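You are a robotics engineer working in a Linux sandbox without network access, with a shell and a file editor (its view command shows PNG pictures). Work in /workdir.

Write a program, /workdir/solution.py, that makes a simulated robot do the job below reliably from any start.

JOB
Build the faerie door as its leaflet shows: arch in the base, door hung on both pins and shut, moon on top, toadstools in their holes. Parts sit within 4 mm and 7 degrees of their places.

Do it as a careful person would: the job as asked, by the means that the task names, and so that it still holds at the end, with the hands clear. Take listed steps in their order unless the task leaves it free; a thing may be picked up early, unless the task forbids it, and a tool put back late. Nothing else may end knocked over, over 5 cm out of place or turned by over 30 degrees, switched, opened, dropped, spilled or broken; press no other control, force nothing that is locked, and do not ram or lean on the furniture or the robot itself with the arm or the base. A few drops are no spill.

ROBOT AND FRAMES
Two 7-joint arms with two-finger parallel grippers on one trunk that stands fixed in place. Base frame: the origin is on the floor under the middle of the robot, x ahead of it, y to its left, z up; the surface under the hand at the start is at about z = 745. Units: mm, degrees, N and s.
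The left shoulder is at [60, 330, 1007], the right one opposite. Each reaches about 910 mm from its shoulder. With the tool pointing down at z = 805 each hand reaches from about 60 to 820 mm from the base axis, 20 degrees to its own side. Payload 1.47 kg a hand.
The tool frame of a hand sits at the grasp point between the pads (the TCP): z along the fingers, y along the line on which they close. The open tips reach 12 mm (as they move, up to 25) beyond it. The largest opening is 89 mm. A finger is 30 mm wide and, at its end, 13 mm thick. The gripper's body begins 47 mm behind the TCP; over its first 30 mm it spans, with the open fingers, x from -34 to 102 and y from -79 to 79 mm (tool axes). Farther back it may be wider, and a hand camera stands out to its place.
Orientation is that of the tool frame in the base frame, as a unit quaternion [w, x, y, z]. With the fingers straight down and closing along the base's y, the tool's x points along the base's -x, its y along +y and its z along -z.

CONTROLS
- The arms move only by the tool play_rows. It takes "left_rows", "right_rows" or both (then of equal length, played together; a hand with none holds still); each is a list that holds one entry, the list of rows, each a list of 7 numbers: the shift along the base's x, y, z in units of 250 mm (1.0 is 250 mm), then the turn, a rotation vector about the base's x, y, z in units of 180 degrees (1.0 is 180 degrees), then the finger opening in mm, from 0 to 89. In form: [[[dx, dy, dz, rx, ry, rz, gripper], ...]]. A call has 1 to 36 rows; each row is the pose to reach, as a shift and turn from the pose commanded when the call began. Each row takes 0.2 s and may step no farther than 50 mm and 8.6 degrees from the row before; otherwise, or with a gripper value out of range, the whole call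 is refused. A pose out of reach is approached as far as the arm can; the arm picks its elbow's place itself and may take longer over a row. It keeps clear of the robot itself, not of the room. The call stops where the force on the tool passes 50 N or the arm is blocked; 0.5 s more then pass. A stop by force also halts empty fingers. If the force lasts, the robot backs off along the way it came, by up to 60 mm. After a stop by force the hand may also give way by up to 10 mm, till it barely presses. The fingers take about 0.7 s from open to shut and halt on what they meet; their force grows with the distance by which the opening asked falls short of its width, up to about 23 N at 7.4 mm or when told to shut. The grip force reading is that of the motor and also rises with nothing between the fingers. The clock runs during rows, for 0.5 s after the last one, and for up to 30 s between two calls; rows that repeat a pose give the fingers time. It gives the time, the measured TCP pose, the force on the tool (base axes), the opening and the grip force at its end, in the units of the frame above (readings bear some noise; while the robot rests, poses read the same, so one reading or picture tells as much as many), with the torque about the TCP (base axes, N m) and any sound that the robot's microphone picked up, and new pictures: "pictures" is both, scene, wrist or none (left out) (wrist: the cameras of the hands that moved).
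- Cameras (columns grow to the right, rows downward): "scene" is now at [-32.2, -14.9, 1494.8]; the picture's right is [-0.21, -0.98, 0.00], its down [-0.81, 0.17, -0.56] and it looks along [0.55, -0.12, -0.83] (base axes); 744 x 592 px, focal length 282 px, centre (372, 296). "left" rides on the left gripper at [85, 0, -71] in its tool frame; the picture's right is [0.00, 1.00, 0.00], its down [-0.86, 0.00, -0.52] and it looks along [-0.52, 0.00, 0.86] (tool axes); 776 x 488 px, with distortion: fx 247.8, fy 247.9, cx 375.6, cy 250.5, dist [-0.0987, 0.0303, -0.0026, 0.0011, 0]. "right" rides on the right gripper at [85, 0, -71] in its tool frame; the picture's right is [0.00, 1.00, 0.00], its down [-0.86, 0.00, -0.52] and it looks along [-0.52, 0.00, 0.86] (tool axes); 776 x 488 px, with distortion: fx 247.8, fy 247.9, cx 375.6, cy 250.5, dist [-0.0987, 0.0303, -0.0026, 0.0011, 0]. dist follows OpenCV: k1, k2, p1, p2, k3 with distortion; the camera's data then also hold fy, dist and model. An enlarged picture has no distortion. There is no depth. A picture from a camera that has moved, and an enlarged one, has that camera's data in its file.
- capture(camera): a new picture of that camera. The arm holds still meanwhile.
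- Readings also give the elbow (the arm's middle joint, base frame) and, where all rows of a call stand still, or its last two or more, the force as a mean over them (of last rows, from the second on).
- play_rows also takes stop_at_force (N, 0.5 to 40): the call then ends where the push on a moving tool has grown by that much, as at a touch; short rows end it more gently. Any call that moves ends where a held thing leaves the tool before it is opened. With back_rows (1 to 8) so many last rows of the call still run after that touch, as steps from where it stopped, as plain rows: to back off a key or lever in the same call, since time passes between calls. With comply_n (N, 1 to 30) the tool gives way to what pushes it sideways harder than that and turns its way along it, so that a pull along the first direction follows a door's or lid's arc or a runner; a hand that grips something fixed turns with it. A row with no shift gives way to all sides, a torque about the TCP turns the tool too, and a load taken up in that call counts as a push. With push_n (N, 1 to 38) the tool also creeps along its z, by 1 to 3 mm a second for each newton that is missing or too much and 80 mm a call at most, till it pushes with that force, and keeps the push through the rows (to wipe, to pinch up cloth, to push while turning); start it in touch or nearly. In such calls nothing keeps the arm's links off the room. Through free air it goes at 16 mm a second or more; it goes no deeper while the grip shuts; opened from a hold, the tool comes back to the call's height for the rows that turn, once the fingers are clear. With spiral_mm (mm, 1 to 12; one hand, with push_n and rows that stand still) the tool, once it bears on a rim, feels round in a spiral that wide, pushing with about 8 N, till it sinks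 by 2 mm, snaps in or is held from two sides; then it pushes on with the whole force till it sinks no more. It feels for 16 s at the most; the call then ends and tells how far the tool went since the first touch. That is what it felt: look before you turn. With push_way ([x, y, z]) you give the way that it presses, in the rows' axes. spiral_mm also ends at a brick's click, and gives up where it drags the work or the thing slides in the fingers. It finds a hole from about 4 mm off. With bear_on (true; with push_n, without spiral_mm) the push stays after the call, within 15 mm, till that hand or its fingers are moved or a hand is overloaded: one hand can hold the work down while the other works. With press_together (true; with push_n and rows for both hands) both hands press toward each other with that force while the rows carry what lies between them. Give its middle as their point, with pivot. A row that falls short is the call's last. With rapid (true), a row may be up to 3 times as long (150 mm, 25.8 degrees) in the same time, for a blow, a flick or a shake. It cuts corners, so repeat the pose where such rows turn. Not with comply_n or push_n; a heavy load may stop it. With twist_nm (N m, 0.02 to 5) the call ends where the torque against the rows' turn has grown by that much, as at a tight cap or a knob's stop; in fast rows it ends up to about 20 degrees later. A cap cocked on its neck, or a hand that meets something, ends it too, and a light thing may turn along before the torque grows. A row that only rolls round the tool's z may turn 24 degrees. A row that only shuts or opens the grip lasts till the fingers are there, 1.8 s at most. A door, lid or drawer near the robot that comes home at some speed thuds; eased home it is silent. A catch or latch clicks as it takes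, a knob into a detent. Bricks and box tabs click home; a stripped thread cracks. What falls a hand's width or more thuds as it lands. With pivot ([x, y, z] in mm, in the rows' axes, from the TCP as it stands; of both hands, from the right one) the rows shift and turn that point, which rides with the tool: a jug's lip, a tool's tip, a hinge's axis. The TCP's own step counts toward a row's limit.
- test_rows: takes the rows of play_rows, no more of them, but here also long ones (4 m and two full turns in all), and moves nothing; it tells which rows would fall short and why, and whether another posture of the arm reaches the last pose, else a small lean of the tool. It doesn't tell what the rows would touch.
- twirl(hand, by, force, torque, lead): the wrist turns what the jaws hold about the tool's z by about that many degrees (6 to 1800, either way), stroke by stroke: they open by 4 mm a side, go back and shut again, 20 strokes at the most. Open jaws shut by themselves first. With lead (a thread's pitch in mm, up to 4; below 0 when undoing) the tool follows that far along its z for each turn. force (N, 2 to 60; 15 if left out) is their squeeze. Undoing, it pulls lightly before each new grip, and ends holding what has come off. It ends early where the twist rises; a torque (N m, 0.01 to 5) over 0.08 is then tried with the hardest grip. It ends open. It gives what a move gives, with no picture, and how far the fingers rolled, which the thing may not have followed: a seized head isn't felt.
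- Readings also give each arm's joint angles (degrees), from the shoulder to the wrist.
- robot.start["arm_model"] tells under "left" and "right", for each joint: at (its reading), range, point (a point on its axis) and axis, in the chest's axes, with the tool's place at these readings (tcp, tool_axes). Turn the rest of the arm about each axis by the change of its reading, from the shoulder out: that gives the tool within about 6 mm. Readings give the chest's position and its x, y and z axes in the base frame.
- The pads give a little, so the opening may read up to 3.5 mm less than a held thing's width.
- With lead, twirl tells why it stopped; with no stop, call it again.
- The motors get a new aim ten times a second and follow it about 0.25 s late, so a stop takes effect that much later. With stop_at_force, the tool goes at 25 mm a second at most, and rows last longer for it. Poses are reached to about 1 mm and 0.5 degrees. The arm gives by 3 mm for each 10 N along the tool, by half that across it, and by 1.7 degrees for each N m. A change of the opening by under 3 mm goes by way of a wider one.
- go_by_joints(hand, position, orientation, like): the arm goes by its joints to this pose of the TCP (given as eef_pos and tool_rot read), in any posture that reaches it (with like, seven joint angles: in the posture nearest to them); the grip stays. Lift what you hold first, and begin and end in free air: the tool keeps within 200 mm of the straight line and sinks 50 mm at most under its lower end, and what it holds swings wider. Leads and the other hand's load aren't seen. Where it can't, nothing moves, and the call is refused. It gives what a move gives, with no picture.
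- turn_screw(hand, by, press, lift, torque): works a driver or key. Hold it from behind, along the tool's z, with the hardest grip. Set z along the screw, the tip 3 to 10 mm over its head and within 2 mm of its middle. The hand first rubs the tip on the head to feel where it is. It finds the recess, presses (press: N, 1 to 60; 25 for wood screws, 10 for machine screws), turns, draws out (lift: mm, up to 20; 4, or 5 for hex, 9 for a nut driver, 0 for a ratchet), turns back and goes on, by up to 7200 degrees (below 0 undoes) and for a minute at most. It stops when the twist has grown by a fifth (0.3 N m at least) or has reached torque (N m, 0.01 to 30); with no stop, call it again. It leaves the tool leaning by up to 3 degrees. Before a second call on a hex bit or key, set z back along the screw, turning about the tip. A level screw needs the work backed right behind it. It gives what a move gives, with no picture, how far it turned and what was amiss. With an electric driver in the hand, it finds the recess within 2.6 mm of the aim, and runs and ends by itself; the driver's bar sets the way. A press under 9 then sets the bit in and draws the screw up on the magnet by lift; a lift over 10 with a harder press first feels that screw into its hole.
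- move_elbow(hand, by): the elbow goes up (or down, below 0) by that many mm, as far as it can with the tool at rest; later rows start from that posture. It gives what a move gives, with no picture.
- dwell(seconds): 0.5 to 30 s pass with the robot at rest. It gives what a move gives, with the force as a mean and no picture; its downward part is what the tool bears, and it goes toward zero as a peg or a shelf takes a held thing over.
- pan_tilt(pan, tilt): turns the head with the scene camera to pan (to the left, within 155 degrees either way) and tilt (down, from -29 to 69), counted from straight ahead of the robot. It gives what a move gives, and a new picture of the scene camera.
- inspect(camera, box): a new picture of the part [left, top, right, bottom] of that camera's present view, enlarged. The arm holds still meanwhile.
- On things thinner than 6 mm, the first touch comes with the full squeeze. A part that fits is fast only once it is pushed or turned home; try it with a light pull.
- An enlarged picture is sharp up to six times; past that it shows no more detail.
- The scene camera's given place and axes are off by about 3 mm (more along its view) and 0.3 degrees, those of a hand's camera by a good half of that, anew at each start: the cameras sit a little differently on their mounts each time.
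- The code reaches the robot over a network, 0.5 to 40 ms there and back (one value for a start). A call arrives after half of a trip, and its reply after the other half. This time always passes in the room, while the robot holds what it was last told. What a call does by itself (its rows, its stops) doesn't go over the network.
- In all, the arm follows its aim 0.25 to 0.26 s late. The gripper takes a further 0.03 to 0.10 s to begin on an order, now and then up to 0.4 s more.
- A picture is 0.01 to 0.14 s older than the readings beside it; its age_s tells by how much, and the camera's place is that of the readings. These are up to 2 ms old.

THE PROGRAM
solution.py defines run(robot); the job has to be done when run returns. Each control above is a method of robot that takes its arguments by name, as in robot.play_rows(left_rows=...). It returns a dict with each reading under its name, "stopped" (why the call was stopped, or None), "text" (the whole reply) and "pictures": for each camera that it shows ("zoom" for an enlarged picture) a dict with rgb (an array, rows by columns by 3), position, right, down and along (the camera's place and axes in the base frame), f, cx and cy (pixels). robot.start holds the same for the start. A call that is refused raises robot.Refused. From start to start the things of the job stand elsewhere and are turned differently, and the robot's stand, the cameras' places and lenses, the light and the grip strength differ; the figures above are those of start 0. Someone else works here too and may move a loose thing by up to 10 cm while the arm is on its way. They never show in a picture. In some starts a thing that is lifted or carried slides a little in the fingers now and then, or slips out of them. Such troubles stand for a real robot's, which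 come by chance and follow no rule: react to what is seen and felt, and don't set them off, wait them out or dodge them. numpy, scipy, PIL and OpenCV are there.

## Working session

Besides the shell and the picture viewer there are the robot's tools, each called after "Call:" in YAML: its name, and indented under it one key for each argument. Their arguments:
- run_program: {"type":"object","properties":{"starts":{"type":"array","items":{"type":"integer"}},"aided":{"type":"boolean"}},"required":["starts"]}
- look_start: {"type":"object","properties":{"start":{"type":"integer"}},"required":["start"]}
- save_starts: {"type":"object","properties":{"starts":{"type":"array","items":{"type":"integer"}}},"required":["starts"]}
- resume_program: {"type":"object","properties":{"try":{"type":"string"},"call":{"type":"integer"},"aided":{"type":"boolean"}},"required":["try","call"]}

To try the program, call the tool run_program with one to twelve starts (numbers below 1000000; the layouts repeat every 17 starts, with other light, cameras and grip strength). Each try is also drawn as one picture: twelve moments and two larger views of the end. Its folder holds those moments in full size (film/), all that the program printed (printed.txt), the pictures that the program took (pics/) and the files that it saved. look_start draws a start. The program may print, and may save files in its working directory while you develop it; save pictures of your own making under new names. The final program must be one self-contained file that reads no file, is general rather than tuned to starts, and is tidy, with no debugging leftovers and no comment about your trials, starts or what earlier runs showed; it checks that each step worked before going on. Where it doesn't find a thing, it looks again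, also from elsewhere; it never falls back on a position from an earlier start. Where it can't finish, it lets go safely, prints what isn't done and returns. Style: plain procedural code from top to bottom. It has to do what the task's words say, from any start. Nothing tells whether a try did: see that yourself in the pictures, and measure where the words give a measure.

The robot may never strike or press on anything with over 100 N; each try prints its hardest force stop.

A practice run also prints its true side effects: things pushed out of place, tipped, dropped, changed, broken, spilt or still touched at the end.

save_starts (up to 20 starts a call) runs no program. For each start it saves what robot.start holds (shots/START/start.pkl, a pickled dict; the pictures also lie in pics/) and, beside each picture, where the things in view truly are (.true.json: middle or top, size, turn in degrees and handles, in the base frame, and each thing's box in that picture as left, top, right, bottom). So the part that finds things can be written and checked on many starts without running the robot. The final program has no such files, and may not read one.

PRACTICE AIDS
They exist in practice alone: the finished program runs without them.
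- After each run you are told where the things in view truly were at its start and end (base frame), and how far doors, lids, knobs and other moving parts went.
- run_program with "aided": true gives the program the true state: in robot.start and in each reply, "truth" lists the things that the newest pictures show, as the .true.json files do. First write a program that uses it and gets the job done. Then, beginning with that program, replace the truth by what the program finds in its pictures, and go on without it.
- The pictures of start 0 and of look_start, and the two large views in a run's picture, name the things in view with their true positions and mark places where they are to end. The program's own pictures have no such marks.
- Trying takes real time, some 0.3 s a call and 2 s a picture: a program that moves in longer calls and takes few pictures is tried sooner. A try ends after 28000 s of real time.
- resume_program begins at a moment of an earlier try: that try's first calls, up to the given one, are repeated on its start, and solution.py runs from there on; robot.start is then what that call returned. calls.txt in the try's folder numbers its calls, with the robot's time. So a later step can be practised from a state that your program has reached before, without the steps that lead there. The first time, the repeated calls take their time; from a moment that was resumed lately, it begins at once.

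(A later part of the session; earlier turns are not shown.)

```bash
cd /workdir && cat dev/src/10_geometry.py dev/src/20_shapes.py dev/src/30_vision.py
```

```text
"""Builds the faerie door: arch, door, moon, toadstools, in the leaflet's order.

Every part has a shape model. Parts are found by colour, measured by fitting the model's
edges to pictures, and measured again in the hand just before they are lowered into place.
Poses are 4 x 4 matrices in the base frame; lengths are in mm and angles in degrees.
"""
from functools import lru_cache
from itertools import product

import cv2
import numpy as np
from scipy.spatial import ConvexHull
from scipy.spatial.transform import Rotation

X, Y, Z = np.eye(3)
RANDOM = np.random.default_rng(0)


# ---------------------------------------------------------------- poses

def turn(axis, degrees=1.0):
    return cv2.Rodrigues(np.asarray(axis, float) * np.radians(degrees))[0]


def turn_vector(R):
    return Rotation.from_matrix(R).as_rotvec(degrees=True)


def pose(p=(0, 0, 0), R=np.eye(3)):
    T = np.eye(4)
    T[:3, :3], T[:3, 3] = R, p
    return T


def inverse(T):
    return pose(-T[:3, :3].T @ T[:3, 3], T[:3, :3].T)


def apply(T, points):
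    return np.asarray(points, float) @ T[:3, :3].T + T[:3, 3]


def shifted(T, by):
    return pose(T[:3, 3] + by, T[:3, :3])


def upright(T):
    return pose(T[:3, 3], turn(Z, np.degrees(np.arctan2(T[1, 0], T[0, 0]))))


def between(A, B, share):
    spin = turn(turn_vector(B[:3, :3] @ A[:3, :3].T), share)
    return pose(A[:3, 3] + share * (B[:3, 3] - A[:3, 3]), spin @ A[:3, :3])


def unit(v):
    return v / (np.linalg.norm(v, axis=-1, keepdims=True) + 1e-12)


def angle(a, b):
    return np.degrees(np.arccos(np.clip(unit(a) @ unit(b), -1, 1)))


def apart(A, B):
    """Distance and angle between two poses."""
    return np.linalg.norm(A[:3, 3] - B[:3, 3]), np.linalg.norm(turn_vector(A[:3, :3] @ B[:3, :3].T))


# ---------------------------------------------------------------- shape models

PAINTS = ['plain', 'stone', 'teal', 'gold', 'red', 'purple', 'moss', 'wood', 'iron', 'cream', 'paper', 'ink', 'table']


def solid(points, paint='plain'):
    """A convex piece."""
    hull = ConvexHull(np.array(points, float))
    planes = hull.equations[np.unique(hull.equations.round(3) + 0.0, axis=0, return_index=True)[1]]
    return dict(hull=hull, planes=planes, paint=PAINTS.index(paint))


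def block(xs, ys, zs, paint='plain'):
    return solid(list(product(xs, ys, zs)), paint)


def slab(outline, ys, paint):
    """An outline in x and z, drawn out along y."""
    return solid([(x, y, z) for x, z in outline for y in ys], paint)


def arc(x, y, radius, first=0, last=360, sides=16):
    a = np.radians(np.linspace(first, last, sides + 1))
    return np.c_[np.cos(a), np.sin(a)] * radius + (x, y)


def lathe(x, y, profile, paint, sides=16):
    """A profile of (radius, z), turned about an upright axis."""
    return solid([(u, v, z) for r, z in profile for u, v in arc(x, y, r, sides=sides)[:-1]], paint)


def band(outer, inner, half, bevel, paint):
    """The strip between two lines in x and z, 2 * half thick, with bevelled edges."""
    sections = [[(x, side * y, z) for p, q in (ends, ends[::-1]) for side in (-1, 1)
                 for (x, z), y in ((p, half - bevel), (p + (q - p) * min(bevel / np.linalg.norm(q - p), 0.3), half))]
                for ends in np.stack([outer, inner], axis=1)]
    return [solid(a + b, paint) for a, b in zip(sections, sections[1:])]


def oblong(x, y, width, depth):
    return np.array([(-1, -1), (1, -1), (1, 1), (-1, 1), (-1, -1)]) * (width / 2, depth / 2) + (x, y)


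def patch(outline, z, paint):
    """Edges round a hole or spot (outline anticlockwise) in a level face of the given paint."""
    points = np.array([(x, y, z) for x, y in outline])
    return [(a, b, Z, Z, np.cross(Z, unit(b - a)), PAINTS.index(paint)) for a, b in zip(points, points[1:])]


def gaps(shape, points):
    """About how far each point lies outside a shape; below 0 inside it."""
    beyond = points @ shape['planes'][:, :3].T + shape['planes'][:, 3]
    return np.maximum.reduceat(beyond, shape['starts'], axis=1).min(axis=1)


def least_gap(shape, T, points, most=30.0):
    """The smallest gap between a shape at T and any of the points, counted up to most."""
    local = apply(inverse(T), points)
    near = ((local > shape['box'][0] - most) & (local < shape['box'][1] + most)).all(axis=1)
    return min(most, gaps(shape, local[near]).min()) if near.any() else most


def make_shape(solids, patches=(), step=2.0, skin_step=4.0):
    """Joins convex pieces, and spreads sample points over their skin and along their edges."""
    shape = dict(planes=np.vstack([s['planes'] for s in solids]), solids=solids,
                 starts=np.cumsum([0] + [len(s['planes']) for s in solids[:-1]]),
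                 corners=np.vstack([s['hull'].points for s in solids]))
    edges, skin = [], []
    for piece in solids:
        hull = piece['hull']
        normals, facets = hull.equations[:, :3], hull.points[hull.simplices]
        for i, k in product(range(len(normals)), range(3)):
            j = hull.neighbors[i, k]
            if j > i and normals[i] @ normals[j] < 0.9999:
                a, b = np.delete(facets[i], k, axis=0)
                edges.append((a, b, normals[i], normals[j], unit(normals[i] + normals[j]), piece['paint']))
        areas = np.linalg.norm(np.cross(facets[:, 1] - facets[:, 0], facets[:, 2] - facets[:, 0]), axis=1)
        pick = RANDOM.choice(len(areas), int(hull.area / skin_step ** 2) + 1, p=areas / areas.sum())
        points = np.einsum('ni,nij->nj', RANDOM.dirichlet([1, 1, 1], len(pick)), facets[pick])
        skin.append(np.c_[points, normals[pick], np.full(len(pick), piece['paint'])])
    samples = []
    for a, b, n1, n2, out, paint in edges + list(patches):
        count = max(1, round(np.linalg.norm(b - a) / step))
        samples += [[*(a + (b - a) * (i + 0.5) / count), *unit(b - a), *n1, *n2, *out, paint] for i in range(count)]
    samples, skin = np.array(samples), RANDOM.permutation(np.vstack(skin))
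    at, n1, n2 = samples[:, :3], samples[:, 6:9], samples[:, 9:12]
    bare = (gaps(shape, at + 0.1 * n1 - 0.05 * n2) > 0) & (gaps(shape, at + 0.1 * n2 - 0.05 * n1) > 0)
    shape['edges'] = samples[bare | (n1 == n2).all(axis=1)]
    shape['skin'] = skin[gaps(shape, skin[:, :3] + 0.1 * skin[:, 3:6]) > 0]
    shape['box'] = shape['corners'].min(axis=0), shape['corners'].max(axis=0)
    shape['points'] = np.vstack([np.unique(shape['corners'].round(1), axis=0),
                                 RANDOM.permutation(shape['edges'])[:400, :3], shape['skin'][:300, :3]])
    shape['paint'] = solids[0]['paint']
    shape['middle'] = shape['skin'][shape['skin'][:, 6] == shape['paint'], :3].mean(axis=0)
    shape['radius'] = np.linalg.norm(shape['corners'] - shape['middle'], axis=1).max()
    return shape


# In a part's own frame x points to the right, y to the back and z up from its foot.
HINGE_ON_ARCH = np.array([-47.0, -16.45, 18])
HINGE_ON_DOOR = np.array([-47.1, -4.1, 0])


def arch_shape():
    x, y, _ = HINGE_ON_ARCH
    outer, inner = ([(r, 0), *arc(0, 94.3, r, 0, 180, 14), (-r, 0)] for r in (56, 34.1))
    solids = band(outer, inner, 8, 1, 'stone')
    solids += [block((-8.8, 8.8), (-8, 8), (148, 153), 'stone'), block((-2.4, 2.4), (-2.4, 2.4), (153, 161.5), 'iron')]
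    for ledge, tip in ((36, 47.1), (86, 101.2)):
        solids += [block((x - 4.4, x + 4.4), (y - 4.3, -8), (ledge - 4.3, ledge), 'iron'),
                   lathe(x, y, [(1.9, ledge), (1.9, tip - 2), (0.7, tip)], 'iron', 8)]
    return make_shape(solids)


def door_shape():
    x, y, _ = HINGE_ON_DOOR
    solids = [slab([(-37, 0), (37, 0), *arc(0, 76, 37, 0, 180, 12)], (-2.9, 2.9), 'teal')]
    for z in (22, 72):
        solids += [block((x + 4, 8), (-5, -2.9), (z - 3, z + 3), 'iron'),
                   lathe(x, y, [(5.95, z - 4), (5.95, z + 4)], 'iron')]
    knob = lathe(27.1, 48, [(5, 9), (5, 12), (3, 13)], 'gold', 12)['hull'].points
    return make_shape(solids + [solid(knob @ turn(X, 90).T, 'gold')], step=1.5, skin_step=2)


def moon_shape():
    solids = band(arc(0, 29.85, 20.05, 164, 376, 14), arc(0, 39.1, 18.4, 189, 351, 14), 5.5, 0.8, 'gold')
    return make_shape(solids + [block((-8.95, 8.95), (-6.95, 6.95), (0, 10.9), 'gold')], step=1, skin_step=2)


def toadstool_shape(paint, radius, stem, neck, rim, top):
    cap = [(0.93 * radius, neck), *arc(0, rim, (radius, top - rim), 0, 78, 6), (0.1, top)]
    stalk = [(stem - 0.8, 0), (stem, 0.8), (stem, neck)]
    shape = make_shape([lathe(0, 0, cap, paint, 24), lathe(0, 0, stalk, 'cream', 12)], step=1.5, skin_step=2.5)
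    return dict(shape, round=True)


def base_shape():
    left = [(-49.7, -65.8), (-82.6, -57.2), (-89, -51.5), (-100.7, -11.6), (-96.1, 37.7), (-91.2, 46.2), (-71, 63)]
    right = [(51.8, -66.7), (86.6, -54), (91.1, -47.5), (99.9, -8), (94.6, 40.8), (92, 47.3), (70, 63.9)]
    solids = [solid([(k * x, k * y, z) for x, y in half + [(0, -61.8), (0, 68)] for k, z in layers], paint)
              for paint, layers in (('moss', ((1, 13), (1, 27), (0.985, 28))), ('plain', ((1, 0), (1, 13))))
              for half in (left, right)]
    holes = [oblong(-45, 32, 23.2, 17.3), oblong(45, 32, 23.2, 17.3), arc(-73.9, -28, 5.8), arc(68, -26, 7.6)]
    stones = [arc(-0.1, -2, (22.9, 12.7), sides=9), arc(-12.1, -29.9, (16.1, 8.95), sides=9),
              arc(13.9, -45.9, (13.4, 7.45), sides=9)]
    patches = [e for hole in holes for e in patch(hole, 27.2, 'moss')]
    patches += [e for stone in stones for e in patch(stone, 28.8, 'moss')]
    return make_shape(solids, patches, step=3, skin_step=8)


def board_shape():
    racks = [((-198, -62), (53, 87)), ((-158, -96.5), (-56, -43.7)), ((-158, -96.5), (-36.4, -24.3)),
             ((75, 195), (-112, -78.4))]
    solids = [block((-230, 230), (-140, 140), (0, 9), 'wood')] + [block(xs, ys, (9, 21), 'wood') for xs, ys in racks]
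    holes = [arc(100, -95.2, 7.8), arc(170, -95.2, 5.9)]
    shape = make_shape(solids, [e for hole in holes for e in patch(hole, 21, 'wood')], step=5, skin_step=16)
    around = [(x, y, 0, *Z, PAINTS.index('table')) for x in range(-275, 276, 10) for y in range(-185, 186, 10)
              if abs(x) > 235 or abs(y) > 145]
    return dict(shape, skin=RANDOM.permutation(np.vstack([shape['skin'], around])), backdrop=True)


def leaflet_shape():
    """The leaning sheet on its stand, with its darkest prints."""
    sheet = pose((0, -91, 2), turn(X, -27))
    prints = [((-192, -105), (180, 208)), ((62, 188), (22, 106)), ((-75, 22), (16, 46)), ((-55, -6), (46, 104)),
              ((35, 68), (192, 230))]
    solids = [slab([(-210, 0), (210, 0), (-210, 298), (210, 298)], (0, 4), 'paper')]
    solids += [block(us, (-0.3, 0), vs, 'ink') for us, vs in prints]
    solids = [solid(apply(sheet, piece['hull'].points), PAINTS[piece['paint']]) for piece in solids]
    stand = solid([(x, y, z) for x in (-205, 205) for y, z in ((-86, 0), (97, 0), (46, 255))])
    shape = make_shape(solids + [stand], step=8, skin_step=12)
    front = shape['skin'][shape['skin'][:, 3:6] @ sheet[:3, 1] < -0.9]
    ink = front[front[:, 6] == PAINTS.index('ink')]
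    return dict(shape, skin=RANDOM.permutation(np.vstack([front] + [ink] * 4)))


def tray_shape():
    """The laundry tray, and the shirt heaped in it."""
    tub = [(x, y, z) for inset, z in ((10, 0), (0, 55)) for x, y in oblong(0, 0, 230 - inset, 300 - inset)]
    shirt = lathe(8, 8, [(92, 55), (80, 85), (45, 115)], 'purple')
    shape = make_shape([solid(tub, 'cream'), shirt], step=8, skin_step=14)
    return dict(shape, edges=shape['edges'][shape['edges'][:, 15] == shape['paint']])


SHAPES = dict(arch=arch_shape(), door=door_shape(), moon=moon_shape(), base=base_shape(), board=board_shape(),
              red=toadstool_shape('red', 24, 7, 58.3, 62.7, 76),
              purple=toadstool_shape('purple', 18, 5.2, 44.6, 48, 58.3), leaflet=leaflet_shape(), tray=tray_shape())
ARM_LINK = make_shape([lathe(0, 0, [(65, -50), (65, 400)], 'plain', 8)], step=500, skin_step=200)

# Room to keep out of. The table, the clutter to the left of the board and the space over things not yet
# found are placed by the board; the walls and the robot's own stands are in the base frame.
ZONES = dict(table=[block((-900, 900), (-900, 900), (-300, 0))], unknown=[block((-330, 330), (-600, 600), (0, 190))],
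             clutter=[block((-300, 300), (325, 900), (0, 55))],
             walls=[block((-500, 1500), (side * 540, side * 900), (0, 2000)) for side in (-1, 1)]
             + [lathe(x, y, [(r, 0), (r, top)], 'plain', 8)
                for x, y, r, top in ((60, 330, 85, 1100), (60, -330, 85, 1100), (-20, 0, 70, 1600))])
SHAPES.update({name: make_shape(solids, step=500, skin_step=200) for name, solids in ZONES.items()})


def fingertip(opening):
    """How far the fingertips reach beyond the TCP; they swing on links."""
    return np.sqrt(55 ** 2 - (opening / 2 - 9) ** 2) - 30.3


@lru_cache(maxsize=None)
def hand_shape(opening):
    """Fingers, links, body, wrist and camera, in the tool frame."""
    tip, solids = fingertip(opening), []
    for side in (-1, 1):
        y = side * (opening / 2 + np.array([0, 6, 13, 16, 31]))
        pad = [(-16, tip - 40), (16, tip - 40), (16, tip - 2.5), (13.5, tip), (-13.5, tip), (-16, tip - 2.5)]
        solids += [slab(pad, y[[0, 1]], 'plain'), block((-10, 10), y[[1, 2]], (tip - 40, tip - 7)),
                   solid([(x, v, tip + z) for x in (-15, 15) for v, z in
                          ((y[0], -40), (y[3], -40), (y[4], -60), (y[4], -68), (y[0], -68))])]
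    solids += [block((-32, 34), (-54, 54), (-150, -47)), block((-9, 9), (-86, 86), (-100, -43)),
               block((-60, -32), (-20, 20), (-150, -78)), lathe(0, 0, [(48, -250), (48, -150)], 'plain', 8),
               slab([(70, -74), (98, -61), (108, -88), (34, -140), (34, -110)], (-15, 15), 'plain')]
    return make_shape(solids, step=6, skin_step=14)


# ---------------------------------------------------------------- pictures

# Hue, saturation and brightness of each paint, with the table top taken as white.
COLOURS = dict(stone=((12, 68), (0.07, 0.33), (0.15, 0.85)), teal=((155, 205), (0.27, 2), (0.12, 2)),
               gold=((30, 54), (0.64, 2), (0.15, 3)), red=((-14, 14), (0.5, 2), (0.15, 3)),
               purple=((252, 305), (0.24, 2), (0.12, 2)), moss=((64, 100), (0.27, 0.62), (0.12, 0.9)),
               wood=((20, 46), (0.27, 0.64), (0.4, 3)), iron=((-180, 540), (-1, 2), (-1, 0.27)),
               cream=((22, 62), (0.1, 0.33), (0.55, 3)), paper=((-180, 540), (-1, 0.2), (0.95, 3)),
               ink=((-180, 540), (-1, 2), (-1, 0.6)), table=((-180, 540), (-1, 0.14), (0.55, 1.5)),
               plain=((0, 0), (2, 2), (0, 0)))


def likeness(rgb, paint):
    """From 0 to 1: how much each colour looks like a paint."""
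    h, s, v = np.moveaxis(cv2.cvtColor(rgb, cv2.COLOR_RGB2HSV), -1, 0)
    hues, sats, values = COLOURS[PAINTS[paint]]
    h = (h - np.mean(hues) + 180) % 360 - 180 + np.mean(hues)
    like = 1.0
    for channel, (low, high), soft in ((h, hues, 8), (s, sats, 0.07), (v, values, 0.14)):
        like = like * np.clip(np.minimum(channel - low, high - channel) / soft + 0.5, 0, 1)
    return like.astype(np.float32)


def paint_map(shot, paint):
    if paint not in shot['maps']:
        shot['maps'][paint] = likeness(shot['rgb'], paint)
    return shot['maps'][paint]


def project(shot, points):
    """Pixels and depths of points in the base frame."""
    local = apply(inverse(shot['camera']), points)
    depth = np.maximum(local[..., 2], 1.0)
    return local[..., :2] / depth[..., None] * shot['f'] + shot['centre'], depth


def framed(shot, pixels, margin=0):
    return ((pixels >= margin) & (pixels <= np.array(shot['rgb'].shape[1::-1]) - 1 - margin)).all(axis=-1)


def lookup(image, pixels, outside=0.0):
    u, v = np.moveaxis(np.rint(np.clip(pixels, -1, 9999)).astype(int), -1, 0)
    inside = (u >= 0) & (v >= 0) & (u < image.shape[1]) & (v < image.shape[0])
    return np.where(inside, image[v * inside, u * inside], outside)


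def outline_mask(shot, shape, T, grow=0):
    mask = np.zeros(shot['rgb'].shape[:2], np.uint8)
    for piece in shape['solids']:
        pixels, depth = project(shot, apply(T, piece['hull'].points))
        if depth.min() > 10:
            cv2.fillConvexPoly(mask, cv2.convexHull(np.rint(pixels).astype(np.int32)), 1)
    return cv2.dilate(mask, np.ones((2 * grow + 1,) * 2, np.uint8)) > 0


def hidden(points, eye, things):
    """Which points lie behind one of the (shape, pose) things, seen from the eye."""
    blocked = np.zeros(len(points), bool)
    starts, ends = points + 2.0 * unit(eye - points), eye + 30.0 * unit(points - eye)
    for shape, T in things:
        middle = apply(T, shape['middle'])
        near = np.linalg.norm(np.cross(unit(points - eye), middle - eye), axis=1) < shape['radius']
        normals, offsets = shape['planes'][:, :3], shape['planes'][:, 3]
        here = apply(inverse(T), starts[near]) @ normals.T + offsets
        slope = apply(inverse(T), ends[near]) @ normals.T + offsets - here
        crossing = -here / np.where(abs(slope) < 1e-9, 1e-9, slope)
        enter = np.maximum.reduceat(np.where(slope < 0, crossing, 0), shape['starts'], axis=1).clip(0)
        leave = np.minimum.reduceat(np.where(slope >= 0, crossing, 1), shape['starts'], axis=1).clip(None, 1)
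        blocked[near] |= (enter < leave).any(axis=1)
    return blocked


# ---------------------------------------------------------------- fitting a shape to pictures

def match_edges(shape, T, shot, reach, others):
    """For each edge sample in view, the likeliest places of that edge in the picture, within reach mm."""
    edges, eye = shape['edges'], shot['camera'][:3, 3]
    towards = unit(apply(inverse(T), eye) - edges[:, :3])
    n1, n2 = edges[:, 6:9], edges[:, 9:12]
    f1, f2, bend = (n1 * towards).sum(axis=1), (n2 * towards).sum(axis=1), (n1 * n2).sum(axis=1)
    border = (f1 * f2 < 0) | ((bend > 0.9999) & (f1 > 0.2))
    crease = (bend < 0.6) & (np.minimum(f1, f2) > 0.15) & (reach < 3)
    points = apply(T, edges[:, :3])
    end_on = abs((edges[:, 3:6] * towards).sum(axis=1)) >= 0.97
    use = (border | crease) & ~end_on & framed(shot, project(shot, points)[0], 4)
    use[use] = ~hidden(points[use], eye, [(shape, T), *others, *shot['hands']])
    edges, points, border = edges[use], points[use], border[use]
    if not len(edges):
        return None
    pixels, depth = project(shot, points)
    along = unit(project(shot, points + 0.1 * edges[:, 3:6] @ T[:3, :3].T)[0] - pixels)
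    across = along[:, ::-1] * (1, -1)
    outward = project(shot, points + 0.1 * edges[:, 12:15] @ T[:3, :3].T)[0] - pixels
    across *= np.where((across * outward).sum(axis=1) < 0, -1, 1)[:, None]
    pitch = np.maximum(reach * shot['f'] / depth / 14, 0.6)
    offsets = pitch[:, None] * np.arange(-18, 19)
    profile = 0
    for aside in (-1.5, 0, 1.5):
        grid = ((pixels + aside * along)[:, None] + offsets[..., None] * across[:, None]).astype(np.float32)
        profile = profile + cv2.remap(shot['rgb'], grid, None, cv2.INTER_LINEAR, borderMode=cv2.BORDER_REPLICATE) / 3
    like = np.zeros(offsets.shape, np.float32)
    for paint in np.unique(edges[:, 15]).astype(int):
        like[edges[:, 15] == paint] = likeness(profile[edges[:, 15] == paint], paint)
    rise = np.linalg.norm(profile[:, 5:-3] - profile[:, 3:-5], axis=2)
    contrast = rise / (profile[:, 4:-4].mean(axis=2) + 0.15)
    ends_here = like[:, :-8] * (1 - like[:, 8:])
    worth = contrast ** 2 / (contrast ** 2 + 0.12 ** 2) * np.where(border[:, None], 0.25 + 0.75 * ends_here, 0.3)
    before, peak, after = rise[:, :-2], rise[:, 1:-1], rise[:, 2:]
    strength = np.sqrt(peak / (peak.max(axis=1, keepdims=True) + 1e-6))
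    worth = worth[:, 1:-1] * ((peak >= before) & (peak > after)) * strength
    place = offsets[:, 5:-5] + pitch[:, None] * (after - before) / (2 * np.maximum(2 * peak - before - after, 1e-6))
    best = np.argsort(-worth, axis=1)[:, :3]
    return dict(shot=shot, local=edges[:, :3], across=across, border=border, worth=np.take_along_axis(worth, best, 1),
                place=np.take_along_axis(place, best, 1) + (pixels * across).sum(axis=1)[:, None])


def misfits(match, T, spread):
    """Each sample's distance to its best match in mm, that match's weight, and the way to move it there."""
    shot, across = match['shot'], match['across']
    points = apply(T, match['local'])
    pixels, depth = project(shot, points)
    miss = (match['place'] - (pixels * across).sum(axis=1)[:, None]) * (depth / shot['f'])[:, None]
    spread = np.maximum(spread, 0.6 * depth / shot['f'])[:, None]
    weight = match['worth'] / (1 + (miss / spread) ** 2) ** 2
    pick = np.arange(len(miss)), weight.argmax(axis=1)
    ways = np.c_[across, -((pixels - shot['centre']) * across).sum(axis=1) / shot['f']] @ shot['camera'][:3, :3].T
    return miss[pick], weight[pick], points, ways


def fit(shape, T, shots, reaches=(6, 3, 1.5), doubt=(20, 20, 20, 20, 20, 20), axes=np.eye(3), others=(), mount=0):
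    """Moves a shape from T till its edges lie on those in the pictures.

    doubt says how far T may be off along and about the given axes. With mount over 0, the camera's
    place on its mount is fitted too. Gives the pose, the share of edges that were met, and the mount's correction.
    """
    frame = np.kron(np.eye(2), axes)
    prior = np.diag(np.r_[np.zeros(6), 1 / (mount * np.array([2, 2, 3, 0.2, 0.2, 0.2]) + 1e-4) ** 2])
    prior[:6, :6] = frame @ np.diag(1 / np.array(doubt, float) ** 2) @ frame.T
    if 'round' in shape:
        prior[3:6, 3:6] += 100 * np.outer(T[:3, 2], T[:3, 2])
    moved, matches, correction = np.zeros(12), [], np.eye(4)
    cameras, shots = [shot['camera'] for shot in shots], [dict(shot) for shot in shots]
    for reach in reaches:
        matches = [m for m in (match_edges(shape, T, shot, reach, others) for shot in shots) if m]
        for spread in reach * np.array([0.8, 0.55, 0.4, 0.3, 0.25]):
            middle = apply(T, shape['middle'])
            normal, pull = prior.copy(), -prior @ moved
            for match in matches:
                miss, weight, points, ways = misfits(match, T, spread)
                eye, axes_of_camera = match['shot']['camera'][:3, 3], match['shot']['camera'][:3, :3]
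                J = np.c_[ways, np.radians(np.cross(points - middle, ways)), -ways @ axes_of_camera,
                          -np.radians(np.cross(points - eye, ways)) @ axes_of_camera]
                normal += J.T * weight @ J / 0.7 ** 2
                pull += J.T * weight @ miss / 0.7 ** 2
            step = np.linalg.solve(normal, pull)
            moved += step
            T = pose(middle + step[:3], turn(step[3:6])) @ shifted(T, -middle)
            correction = pose(moved[6:9], turn(moved[9:]))
            for shot, camera in zip(shots, cameras):
                shot['camera'] = camera @ correction
    met = [misfits(match, T, 0.6)[1][match['border']] for match in matches]
    met = np.concatenate(met + [np.zeros(5)])
    return T, float(np.minimum(met * 2, 1).mean()), correction


def colour_share(shape, T, shots, others, paint):
    """The share of the visible skin with this paint that shows it in the pictures; a half if none is visible."""
    skin = shape['skin'][shape['skin'][:, 6] == paint][:400]
    points, met, seen = apply(T, skin[:, :3]), 1, 2
    for shot in shots:
        eye, pixels = shot['camera'][:3, 3], project(shot, points)[0]
        facing = (skin[:, 3:6] @ T[:3, :3].T * unit(eye - points)).sum(axis=1).clip(0) * framed(shot, pixels)
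        facing[facing > 0] *= ~hidden(points[facing > 0], eye, [(shape, T), *others, *shot['hands']])
        met, seen = met + facing @ lookup(paint_map(shot, paint), pixels), seen + facing.sum()
    return float(met / seen)


# ---------------------------------------------------------------- searching pictures for a shape

def evidence(shape, shot, others):
    """For each paint of a shape: 1 where the picture shows it, -1 where it shows that the shape is not there."""
    maps = np.array([paint_map(shot, paint) for paint in np.unique(painted(shape)[:, 6]).astype(int)])
    if 'backdrop' in shape:  # the board and the table round it: any other colour may be a thing that stands on them
        return maps - maps[::-1]
    against = 1 - maps.max(axis=0)
    for other, T in [*others, *shot['hands']]:
        against[outline_mask(shot, other, T, 2)] = 0
    return maps - against


def painted(shape):
    return shape['skin'][shape['skin'][:, 6] != PAINTS.index('plain')]


def shrunk(image, shot, mm):
    """A picture averaged over cells some mm wide and framed with zeros, and the cells' width in pixels."""
    cell = max(1, round(mm * shot['f'] / shot['range']))
    rows, columns = np.array(image.shape) // cell
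    small = cv2.resize(image[:rows * cell, :columns * cell], (columns, rows), interpolation=cv2.INTER_AREA)
    return np.pad(cv2.blur(small, (3, 3)), 1), cell


def coverage(skin, layers, Rs, ps, shots, maps):
    """How well skin points would cover their paints in the pictures, for many poses at once."""
    total, points = 0, np.float32(np.c_[skin[:, :3], np.ones(len(skin))].T)
    for shot, (images, cell) in zip(shots, maps):
        (u0, v0), f, (_, rows, columns) = (shot['centre'] + 0.5) / cell + 1, shot['f'] / cell, images.shape
        lens = np.array([[f, 0, u0], [0, f, v0], [0, 0, 1]]) @ shot['camera'][:3, :3].T
        away = ps - shot['camera'][:3, 3]
        matrices = np.float32(lens @ np.concatenate([Rs, away[..., None]], axis=2)).transpose(1, 0, 2)
        u, v, depth = (matrices.reshape(-1, 4) @ points).reshape(3, len(ps), -1)
        near = 1 / np.maximum(depth, 20)
        cells = (v * near).clip(0, rows - 1).astype('i4') * columns + (u * near).clip(0, columns - 1).astype('i4')
        facing = np.float32(np.einsum('pi,pij->pj', -unit(away), Rs)) @ np.float32(skin[:, 3:6].T)
        weight = facing.clip(0) * np.minimum(np.float32(shot['range']) * near, 1.3) ** 2
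        total = total + (images.take(cells + layers * rows * columns) * weight).sum(axis=1)
    return 4 * total / len(skin) / len(shots)


def climb(shape, Rs, ps, shots, others, shifts=np.eye(3), turns=np.eye(3)):
    """Improves many guesses by random steps along and about the given axes; gives the best that differ."""
    middle = (ps + Rs @ shape['middle']).mean(axis=0)
    shots = [dict(shot, range=np.linalg.norm(shot['camera'][:3, 3] - middle)) for shot in shots]
    sharp, skin = [evidence(shape, shot, others) for shot in shots], painted(shape)
    layers = np.unique(skin[:, 6], return_inverse=True)[1]
    for scale, keep, count in ((0.25, 160, 70), (0.12, 60, 120), (0.06, 30, 200), (0.025, 30, 400)):
        mm = scale * shape['radius']
        maps = [[shrunk(image, shot, mm / 5) for image in images] for shot, images in zip(shots, sharp)]
        maps = [(np.array([image for image, _ in pairs]), pairs[0][1]) for pairs in maps]
        scores = coverage(skin[:count], layers[:count], Rs, ps, shots, maps)
        for size in (1.3, 1, 0.5) * 4:
            spin = Rotation.from_rotvec(RANDOM.normal(0, 1.2 * size * scale, (len(ps), len(turns))) @ turns).as_matrix()
            shift = RANDOM.normal(0, 0.7 * size * mm, (len(ps), len(shifts))) @ shifts
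            new_Rs, new_ps = spin @ Rs, ps + (Rs - spin @ Rs) @ shape['middle'] + shift
            new = coverage(skin[:count], layers[:count], new_Rs, new_ps, shots, maps)
            better = new > scores
            Rs, ps = np.where(better[:, None, None], new_Rs, Rs), np.where(better[:, None], new_ps, ps)
            scores = np.maximum(new, scores)
        order = np.argsort(-scores)[:keep]
        Rs, ps, scores = Rs[order], ps[order], scores[order]
    best = []
    for R, p, score in zip(Rs, ps, scores):
        if all(np.linalg.norm(p - T[:3, 3]) > 0.3 * shape['radius'] or angle(R[:, 2], T[:3, 2]) > 25 for T, _ in best):
            best.append((pose(p, R), float(score)))
    return best[:3]


def colour_spots(shape, shots, points, others, most):
    """The points where the pictures agree best on a patch of the shape's colour."""
    score, seen = np.zeros(len(points)), np.full(len(points), 0.5)
    for shot in shots:
        like, pixels = paint_map(shot, shape['paint']), project(shot, points)[0]
        scale = shot['f'] / np.linalg.norm(shot['camera'][:3, 3] - points.mean(axis=0))
        spot, around = (cv2.blur(like, (2 * round(mm * scale) + 1,) * 2) for mm in (6, 1.5 * shape['radius']))
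        open_view = ~np.any([outline_mask(shot, *thing) for thing in [*others, *shot['hands']]], axis=0)
        score += lookup(spot - around, pixels)
        seen += lookup(np.maximum(open_view, like), pixels)
    score, spots = score / seen, []
    while len(spots) < most and score.max() > 0.15:
        spots.append(points[score.argmax()])
        score[np.linalg.norm(points - spots[-1], axis=1) < 1.3 * shape['radius']] = 0
    return spots
```

```bash
cd /workdir && cat dev/src/50_looking.py
```

```text
# ---------------------------------------------------------------- looking

PARTS = ('arch', 'door', 'moon', 'red', 'purple')
FREE = (20, 20, 20, 20, 20, 20)  # the doubt about a thing that may lie anyhow: along and about x, y and z
FLAT = (20, 20, 0.01, 0.002, 0.002, 10)  # the doubt about a thing that stands flat at a known height
FIXED = (0.001,) * 6
YAWS = dict(base=(-180, 180), board=(-175, -5), leaflet=(-125, -55), tray=(-110, -70))  # how each may be turned
# The turn that leaves a part's outline much the same, and the paint that gives it away.
REVERSED = dict(arch=(pose(R=turn(Z, 180)), 'iron'), door=(pose(R=turn(Z, 180)), 'iron'),
                red=(pose(128 * Z, turn(X, 180)), 'cream'), purple=(pose(98 * Z, turn(X, 180)), 'cream'))
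WHITE = {}  # for each camera: the table's colour
MOUNT = {}  # for each camera: its pose on the hand, or the correction of its given pose on the head


def camera_pose(picture):
    left, _, right = np.linalg.svd(np.array([picture['right'], picture['down'], picture['along']]).T)
    return pose(picture['position'], left @ right)


def camera_now(camera):
    return (STATE['scene'] if camera == 'scene' else tool(camera)) @ MOUNT[camera]


def robot_parts():
    """The hands and the links of the arms, which may hide things."""
    parts = [(hand_shape(round(STATE[hand + '_grip_width'])), tool(hand)) for hand in HANDS]
    for hand in HANDS:
        top, elbow, wrist = forward(hand, joints(hand))[1][[1, 3, 5]]
        for a, b in ((elbow, top), (wrist, elbow)):
            parts.append((ARM_LINK, pose(a, turn(unit(np.cross(Z, b - a)), angle(Z, b - a)))))
    return parts


def photograph(camera, points, margin=15):
    """An enlarged picture of the points, with some mm around them; a camera's first one takes in more of the table."""
    lens, margin = STATE['robot'].start['pictures'][camera], margin + 25 * (camera not in WHITE)
    local = apply(inverse(camera_now(camera)), points)
    depth = np.maximum(local[:, 2:], 40)
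    flat = np.vstack([(local[:, :2] + side * margin) / depth for side in (-1, 1)]).clip(-1.3, 1.3)
    k1, k2 = lens.get('dist', (0, 0))[:2]
    r2 = (flat ** 2).sum(axis=1, keepdims=True)
    size = np.array(lens['rgb'].shape[1::-1])
    pixels = (flat * (1 + k1 * r2 + k2 * r2 ** 2) * lens['f'] + (lens['cx'], lens['cy'])).clip(0, size)
    half = size / 2 * np.clip((np.ptp(pixels, axis=0) / size).max(), 1 / 6, 1)
    centre = np.clip((pixels.min(axis=0) + pixels.max(axis=0)) / 2, half, size - half)
    box = np.rint([*(centre - half), *(centre + half)]).astype(int).tolist()
    picture = command('inspect', camera=camera, box=box)['pictures']['zoom']
    shot = dict(rgb=cv2.GaussianBlur(np.float32(picture['rgb']), (0, 0), 0.8), f=picture['f'], maps={},
                camera=camera_now(camera), centre=np.array([picture['cx'], picture['cy']]) - 0.5, hands=robot_parts())
    if camera not in WHITE:
        WHITE[camera] = table_colour(shot)
    shot['rgb'] /= WHITE[camera]
    return shot


def table_colour(shot):
    """The table's colour in a picture: the greyest beside the board, and of that the half least like wood."""
    grid = apply(WORLD['table'], list(product(range(-450, 451, 10), range(-220, 221, 10), (0,))))
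    grid = grid[framed(shot, project(shot, grid)[0])]
    covers = [(SHAPES[name], WORLD[name]) for name in ('board', 'base') if name in WORLD] + shot['hands']
    bare = grid[~hidden(grid, shot['camera'][:3, 3], covers)]
    u, v = np.rint(project(shot, bare if len(bare) > 30 else grid)[0]).astype(int).T
    colours = shot['rgb'][v, u] + 1
    greyness = colours.min(axis=1) / colours.max(axis=1)
    colours = colours[greyness >= min(0.7, np.percentile(greyness, 85))]
    warmth = colours[:, 0] / colours[:, 2]
    colours = colours[warmth <= np.median(warmth)]
    return np.median(colours[colours.sum(axis=1) >= np.percentile(colours.sum(axis=1), 30)], axis=0)


def corners(name, T=None):
    return apply(WORLD[name] if T is None else T, SHAPES[name]['corners'])


def in_the_way(name, supports=True):
    """The other things that may hide some of this one."""
    names = PARTS + (('base', 'board') if supports else ())
    return ([(SHAPES[n], WORLD[n]) for n in names if n != name and n in WORLD]
            + [(SHAPES[n], tool(hand) @ G) for hand, (n, G) in HELD.items() if n != name])


def viewpoint(hand, middle, distance, sights, name=None, lean=10):
    """Takes the hand to where its camera sees the middle from a new side. Gives whether it could."""
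    lens, now, options = MOUNT[hand][:3, 3], joints(hand), []
    spot = lens + distance * np.array([-0.36, 0, 0.93])
    probes = apply(WORLD[name], painted(SHAPES[name])[:60, :3]) if name in WORLD else middle[None]
    for yaw, tilt, back in product(range(0, 360, 30), (-15, 0, 15, 30, 45), (0, 50, 110)):
        R = turn(Z, yaw) @ DOWN @ turn(Y, -tilt)
        T = pose(middle - R @ (spot + back * unit(spot - lens)), R)
        sight = unit(apply(T, lens) - middle)
        sameness = max([0] + [45 - angle(sight, earlier) for earlier in sights])
        options.append((sameness + 0.15 * back + 0.4 * abs(tilt - lean), T, sight))
    options.sort(key=lambda option: option[0])
    scored = []
    for cost, T, sight in options:
        if scored and cost > min(score[0] for score in scored) and len(scored) > 5:
            break
        q = posture(hand, T)
        if q is not None and room(hand, T, q, 89, HELD.get(hand)) > 12:
            covered = hidden(probes, apply(T, lens), in_the_way(name, False)).mean()
            scored.append((cost + 0.05 * abs(q - now).max() + 60 * covered, T, sight))
    for _, T, sight in sorted(scored, key=lambda score: score[0])[:4]:
        if travel(hand, T):
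            sights.append(sight)
            return True
    return False


def views(hand, name, leans, margin=20):
    """Pictures of a thing from several sides."""
    shape, sights = SHAPES[name], []
    middle, distance = apply(WORLD[name], shape['middle']), 165 + 0.9 * shape['radius']
    return [photograph(hand, corners(name), margin) for lean in leans
            if viewpoint(hand, middle, distance, sights, name, lean)]


def nearest_hand(point):
    """The hand to look with: the one that is out already, unless the point is far from it."""
    def cost(hand):
        distance = np.linalg.norm((point - shoulder(hand))[:2])
        return max(distance, 600) + 0.1 * distance + 60 * parked(hand)
    return min(HANDS, key=cost)


def close_views(name, leans=(10, 10), margin=20):
    """Like views, with the nearest hand, or with the other where that one finds no way."""
    hand = nearest_hand(WORLD[name][:3, 3])
    return views(hand, name, leans, margin) or views(other_hand(hand), name, leans, margin)


def best_of(*found):
    """The surest of some (pose, sureness) pairs."""
    return max(found, key=lambda candidate: candidate[1])


def measure(name, T, shots, reaches=(6, 3, 1.5, 1), doubt=FREE, axes=np.eye(3)):
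    """Fits a thing to pictures. Gives its pose, and from 0 to 1 how sure it is that the thing is there."""
    others = in_the_way(name)
    T, met, _ = fit(SHAPES[name], T, shots, reaches, doubt, axes, others)
    return T, met * min(1, colour_share(SHAPES[name], T, shots, others, SHAPES[name]['paint']) / 0.7)


def measure_part(name, T, shots, reaches=(6, 3, 1.5, 1)):
    """Like measure, but where a part looks much the same turned round, it finds out which way round it is."""
    if name not in REVERSED:
        return measure(name, T, shots, reaches, FLAT if name == 'base' else FREE)
    reverse, paint = REVERSED[name]
    found = [measure(name, guess, shots, reaches) for guess in (T, T @ reverse)]
    signs = [0.5 * colour_share(SHAPES[name], T, shots, in_the_way(name), PAINTS.index(paint)) + 0.3 * rests(name, T)
             for T, _ in found]
    return found[np.argmax([sure + sign for (_, sure), sign in zip(found, signs)])]


def measure_host(host, shots):
    """Sees whether a thing that parts go into is still in its place, and just where. The arch may lean."""
    leans, rocking = ((-5, 0, 5), 0.3) if host == 'arch' else ((), 0.01)
    doubt, found = (1, 1, 0.15, rocking, rocking, 0.5), []
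    for guess in [WORLD[host]] + [upright(WORLD[host]) @ pose(R=turn(X, lean)) for lean in leans]:
        if all(sure < 0.5 for _, sure in found):
            found += [measure(host, guess, shots, reaches, doubt) for reaches in ((3, 2, 1), (10, 6, 3, 2, 1))]
    T, sure = best_of(*found)
    if sure > 0.25:
        WORLD[host] = T
    return sure > 0.25


def check_host(name, shots):
    """If a part is near its seat, measures its host and sets the pictures right by it; a seated part moves along."""
    home = homes(name)[0] if name in PARTS else None
    if home and home['host'] in WORLD and np.linalg.norm((WORLD[name] - raised(home, 0))[:3, 3]) < 100:
        host = home['host']
        seated, on_host = at_home(name), inverse(WORLD[host]) @ WORLD[name]
        if measure_host(host, shots):
            for shot in shots:
                align(shot, host, (3, 1.5, 1), 0.5)
            if seated:
                WORLD[name] = WORLD[host] @ on_host


def align(shot, name, reaches, doubt):
    """Corrects a picture's camera by a thing whose pose is known. Gives the correction and the share of edges met."""
    _, met, correction = fit(SHAPES[name], WORLD[name], [shot], reaches, FIXED, others=in_the_way(name), mount=doubt)
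    shot['camera'] = shot['camera'] @ correction
    return correction, met


def rests(name, T):
    """Whether a part at T would touch something, and sink into nothing but its own seat."""
    points = apply(T, SHAPES[name]['points'])
    gap = {n: least_gap(SHAPES[n], WORLD[n], points) for n in WORLD if n not in (name, 'unknown', 'clutter', 'walls')}
    home = homes(name)[0]
    seated = home['host'] == 'base' and np.linalg.norm((T - raised(home, -home['depth']))[:3, 3]) < 15
    return min(gap.values()) < 8 and gap['table'] > -6 and gap.get('leaflet', 0) > -8 and (seated or gap['base'] > -5)


def search(name, shots, points):
    """The likeliest pose of a part near any of the points, however it lies, and how sure that is."""
    shape, others, found = SHAPES[name], in_the_way(name, False), [(None, 0)]
    skin = shape['skin'][shape['skin'][:, 6] == shape['paint'], :3]
    if 'leaflet' in WORLD:
        points = points[gaps(SHAPES['leaflet'], apply(inverse(WORLD['leaflet']), points)) > 6]
    for spot in colour_spots(shape, shots, points, others, 5):
        Rs = Rotation.from_quat(RANDOM.normal(size=(1500, 4))).as_matrix()
        ps = spot - np.einsum('nij,nj->ni', Rs, RANDOM.choice(skin, len(Rs)))
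        for guess, _ in climb(shape, Rs, ps, shots, others):
            T, sure = measure_part(name, guess, shots, (8, 4, 2, 1.5))
            found.append((T, sure * (1 if rests(name, T) else 0.4)))
        if max(sure for _, sure in found) > 0.5:
            break
    return best_of(*found)


def search_flat(name, shots, z, region=((280, -480), (800, 480))):
    """The likeliest pose of a thing that stands flat at height z, and how sure that is."""
    yaws = YAWS[name]
    Rs = np.array([turn(Z, yaw) for yaw in RANDOM.uniform(*yaws, 2500)])
    ps = RANDOM.uniform((*region[0], z), (*region[1], z), (len(Rs), 3))
    found = []
    for guess, score in climb(SHAPES[name], Rs, ps, shots, in_the_way(name, False), np.array([X, Y]), np.array([Z])):
        for spin in (0, 180):
            T = guess @ pose(R=turn(Z, spin))
            if yaws[0] <= np.degrees(np.arctan2(T[1, 0], T[0, 0])) <= yaws[1]:
                T, sure = measure(name, T, shots, (16, 8, 4, 2), FLAT)
                found.append((T, sure * min(1, max(score, 0) / 0.6)))
    return best_of(*found, (None, 0))


def search_leaflet(shots):
    """The leaflet stands behind the board, facing the robot."""
    x, _, z = WORLD['table'][:3, 3]
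    return search_flat('leaflet', shots, z, ((x + 150, -480), (x + 450, 480)))


def grid_around(T, half_width, half_depth, step=8):
    """Points over the table around a pose."""
    xs, ys = np.arange(-half_width, half_width + 1, step), np.arange(-half_depth, half_depth + 1, step)
    return apply(T, list(product(xs, ys, (6, 16, 35, 60, 80, 120))))


def set_board(T):
    WORLD.update(board=T, table=T, clutter=pose(T[:3, 3]))


def scene_picture(pan, tilt):
    """Both arms out of the way, and the table as the head sees it."""
    for hand in HANDS:
        park(hand)
    STATE['scene'] = camera_pose(command('pan_tilt', pan=pan, tilt=tilt)['pictures']['scene'])
    return photograph('scene', apply(WORLD['table'], list(product((-450, 450), (-250, 380), (0, 220)))), 0)


def find_furniture():
    """The board, the base and the leaflet, roughly, from the head; it looks again where it is in doubt."""
    best = dict(board=0.15, base=0.15, leaflet=0.15)
    for pan, tilt in ((0, 52), (-12, 47), (12, 56)):
        shots, z = [scene_picture(pan, tilt)], WORLD['table'][2, 3]
        for name in best:
            T, sure = search_leaflet(shots) if name == 'leaflet' else search_flat(name, shots, z + 9 * (name == 'base'))
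            if sure > best[name]:
                WORLD[name], best[name] = T, sure
                if name == 'board':
                    set_board(T)
        if min(best.values()) > 0.3:
            break
    if 'board' not in WORLD or 'base' not in WORLD:
        raise Setback('the board or the base is not to be seen')


def calibration_views(hand):
    """Pictures of the base at several turns and leans of the hand, and the base's pose that suits them all."""
    for _ in range(3):
        shots, doubt = views(hand, 'base', (0, 35, 0, 35)), (20, 20, 20, 0.005, 0.005, 20)
        T, _, correction = fit(SHAPES['base'], WORLD['base'], shots, (16, 8, 4, 2, 1.5, 1), doubt, mount=1)
        corrected = [dict(shot, camera=shot['camera'] @ correction) for shot in shots]
        if len(shots) > 2 and min(measure('base', T, [shot], (1.5,), FIXED)[1] for shot in corrected) > 0.25:
            WORLD['base'] = T
            return shots, T
        WHITE.pop(hand, None)
        find_furniture()
    raise Setback(f'the {hand} camera does not see the base')


def calibrate():
    """Finds how each camera sits on its hand, and the height of the board."""
    expected, near = WORLD['base'][2, 3], nearest_hand(WORLD['base'][:3, 3])
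    seen = {hand: calibration_views(hand) for hand in (near, other_hand(near))}
    height = np.median([expected] + [T[2, 3] for _, T in seen.values()])
    for hand, (shots, T) in seen.items():
        level = shifted(T, Z * (height - T[2, 3]))
        WORLD['base'], _, correction = fit(SHAPES['base'], level, shots, (16, 8, 4, 2, 1.5, 1), FLAT, mount=1)
        MOUNT[hand] = MOUNT[hand] @ correction
    set_board(shifted(WORLD['board'], Z * (height - 9 - WORLD['board'][2, 3])))


def overview(hand):
    """Wide pictures of the board and the table around it, from above."""
    shots, sights = [], []
    for x in (-120, 120, 0):
        middle = apply(WORLD['board'], (x, 0, 20))
        if viewpoint(hand, middle, 340, sights, lean=0):
            area = apply(WORLD['board'], list(product((x - 230, x + 230), (-220, 220), (0,))))
            shots.append(photograph(hand, area, 0))
    return shots


def find_parts(shots):
    """Confirms each part where it was last seen, or else searches the whole table for it."""
    for name in ('door', 'red', 'purple', 'moon', 'arch'):
        if any(name == held for held, _ in HELD.values()):
            continue
        T, sure = measure(name, WORLD[name], shots, (8, 4, 2, 1.5)) if name in WORLD else (None, 0)
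        if sure < 0.4:
            T, sure = best_of((T, sure), search(name, shots, grid_around(WORLD['board'], 400, 300)))
        if sure > 0.15:
            WORLD[name] = T


def find_tray():
    """Measures the tray from two sides, for work close to it."""
    x, y, z = WORLD['tray'][:3, 3]
    rim, sights = apply(WORLD['tray'], (-115, 0, 55)), []
    shots = [photograph('right', corners('tray'), 70) for _ in range(2) if viewpoint('right', rim, 330, sights)]
    T, sure = search_flat('tray', shots, z, ((x - 90, y - 130), (x + 90, y + 50))) if shots else (None, 0)
    if sure > 0.12:
        WORLD['tray'] = T


def survey():
    """Looks over the whole table from a safe height."""
    for hand in HANDS:
        go_up(hand)
    WORLD['unknown'] = WORLD['table']
    shots = overview(nearest_hand(WORLD['board'][:3, 3]))
    del WORLD['unknown']
    on_base = {name: inverse(WORLD['base']) @ WORLD[name] for name in PARTS if at_home(name)}
    for name in ('base', 'board'):
        T, sure = measure(name, WORLD[name], shots, (16, 8, 4, 2), FLAT)
        if sure < 0.3:
            T, sure = best_of((T, sure), search_flat(name, shots, WORLD[name][2, 3]))
        if sure > 0.2:
            WORLD[name] = T
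    set_board(WORLD['board'])
    WORLD.update({name: WORLD['base'] @ T for name, T in on_base.items()})
    scene = scene_picture(RANDOM.uniform(-8, 8), 52)
    MOUNT['scene'] = MOUNT['scene'] @ align(scene, 'base', (16, 8, 4, 2), 1.5)[0]
    T, sure = search_leaflet([scene])
    if sure > 0.2:
        WORLD['leaflet'] = T
    find_parts(shots + [scene])


def locate(name):
    """Measures a thing from close by; if it is not where it was, looks around it and then over the whole table.

    Gives whether it was found.
    """
    for _ in range(7):
        if name in WORLD:
            before, loose, shots = WORLD[name], name in PARTS and not at_home(name), close_views(name)
            if shots:
                check_host(name, shots)
            T, sure = measure_part(name, WORLD[name], shots) if shots else (None, 0)
            if sure < 0.45 and shots and name in PARTS:
                ground = pose((*apply(before, SHAPES[name]['middle'])[:2], WORLD['table'][2, 3]))
                T, sure = best_of((T, sure), search(name, shots, grid_around(ground, 100, 100, 5)))
            if sure > 0.3:
                WORLD[name] = T
                if len(shots) > 1 and np.linalg.norm((corners(name) - corners(name, before)).mean(axis=0)) < 25:
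                    return True
                if loose:
                    continue
        survey()
    print(f'The {name} is not to be found.')
    return False
```

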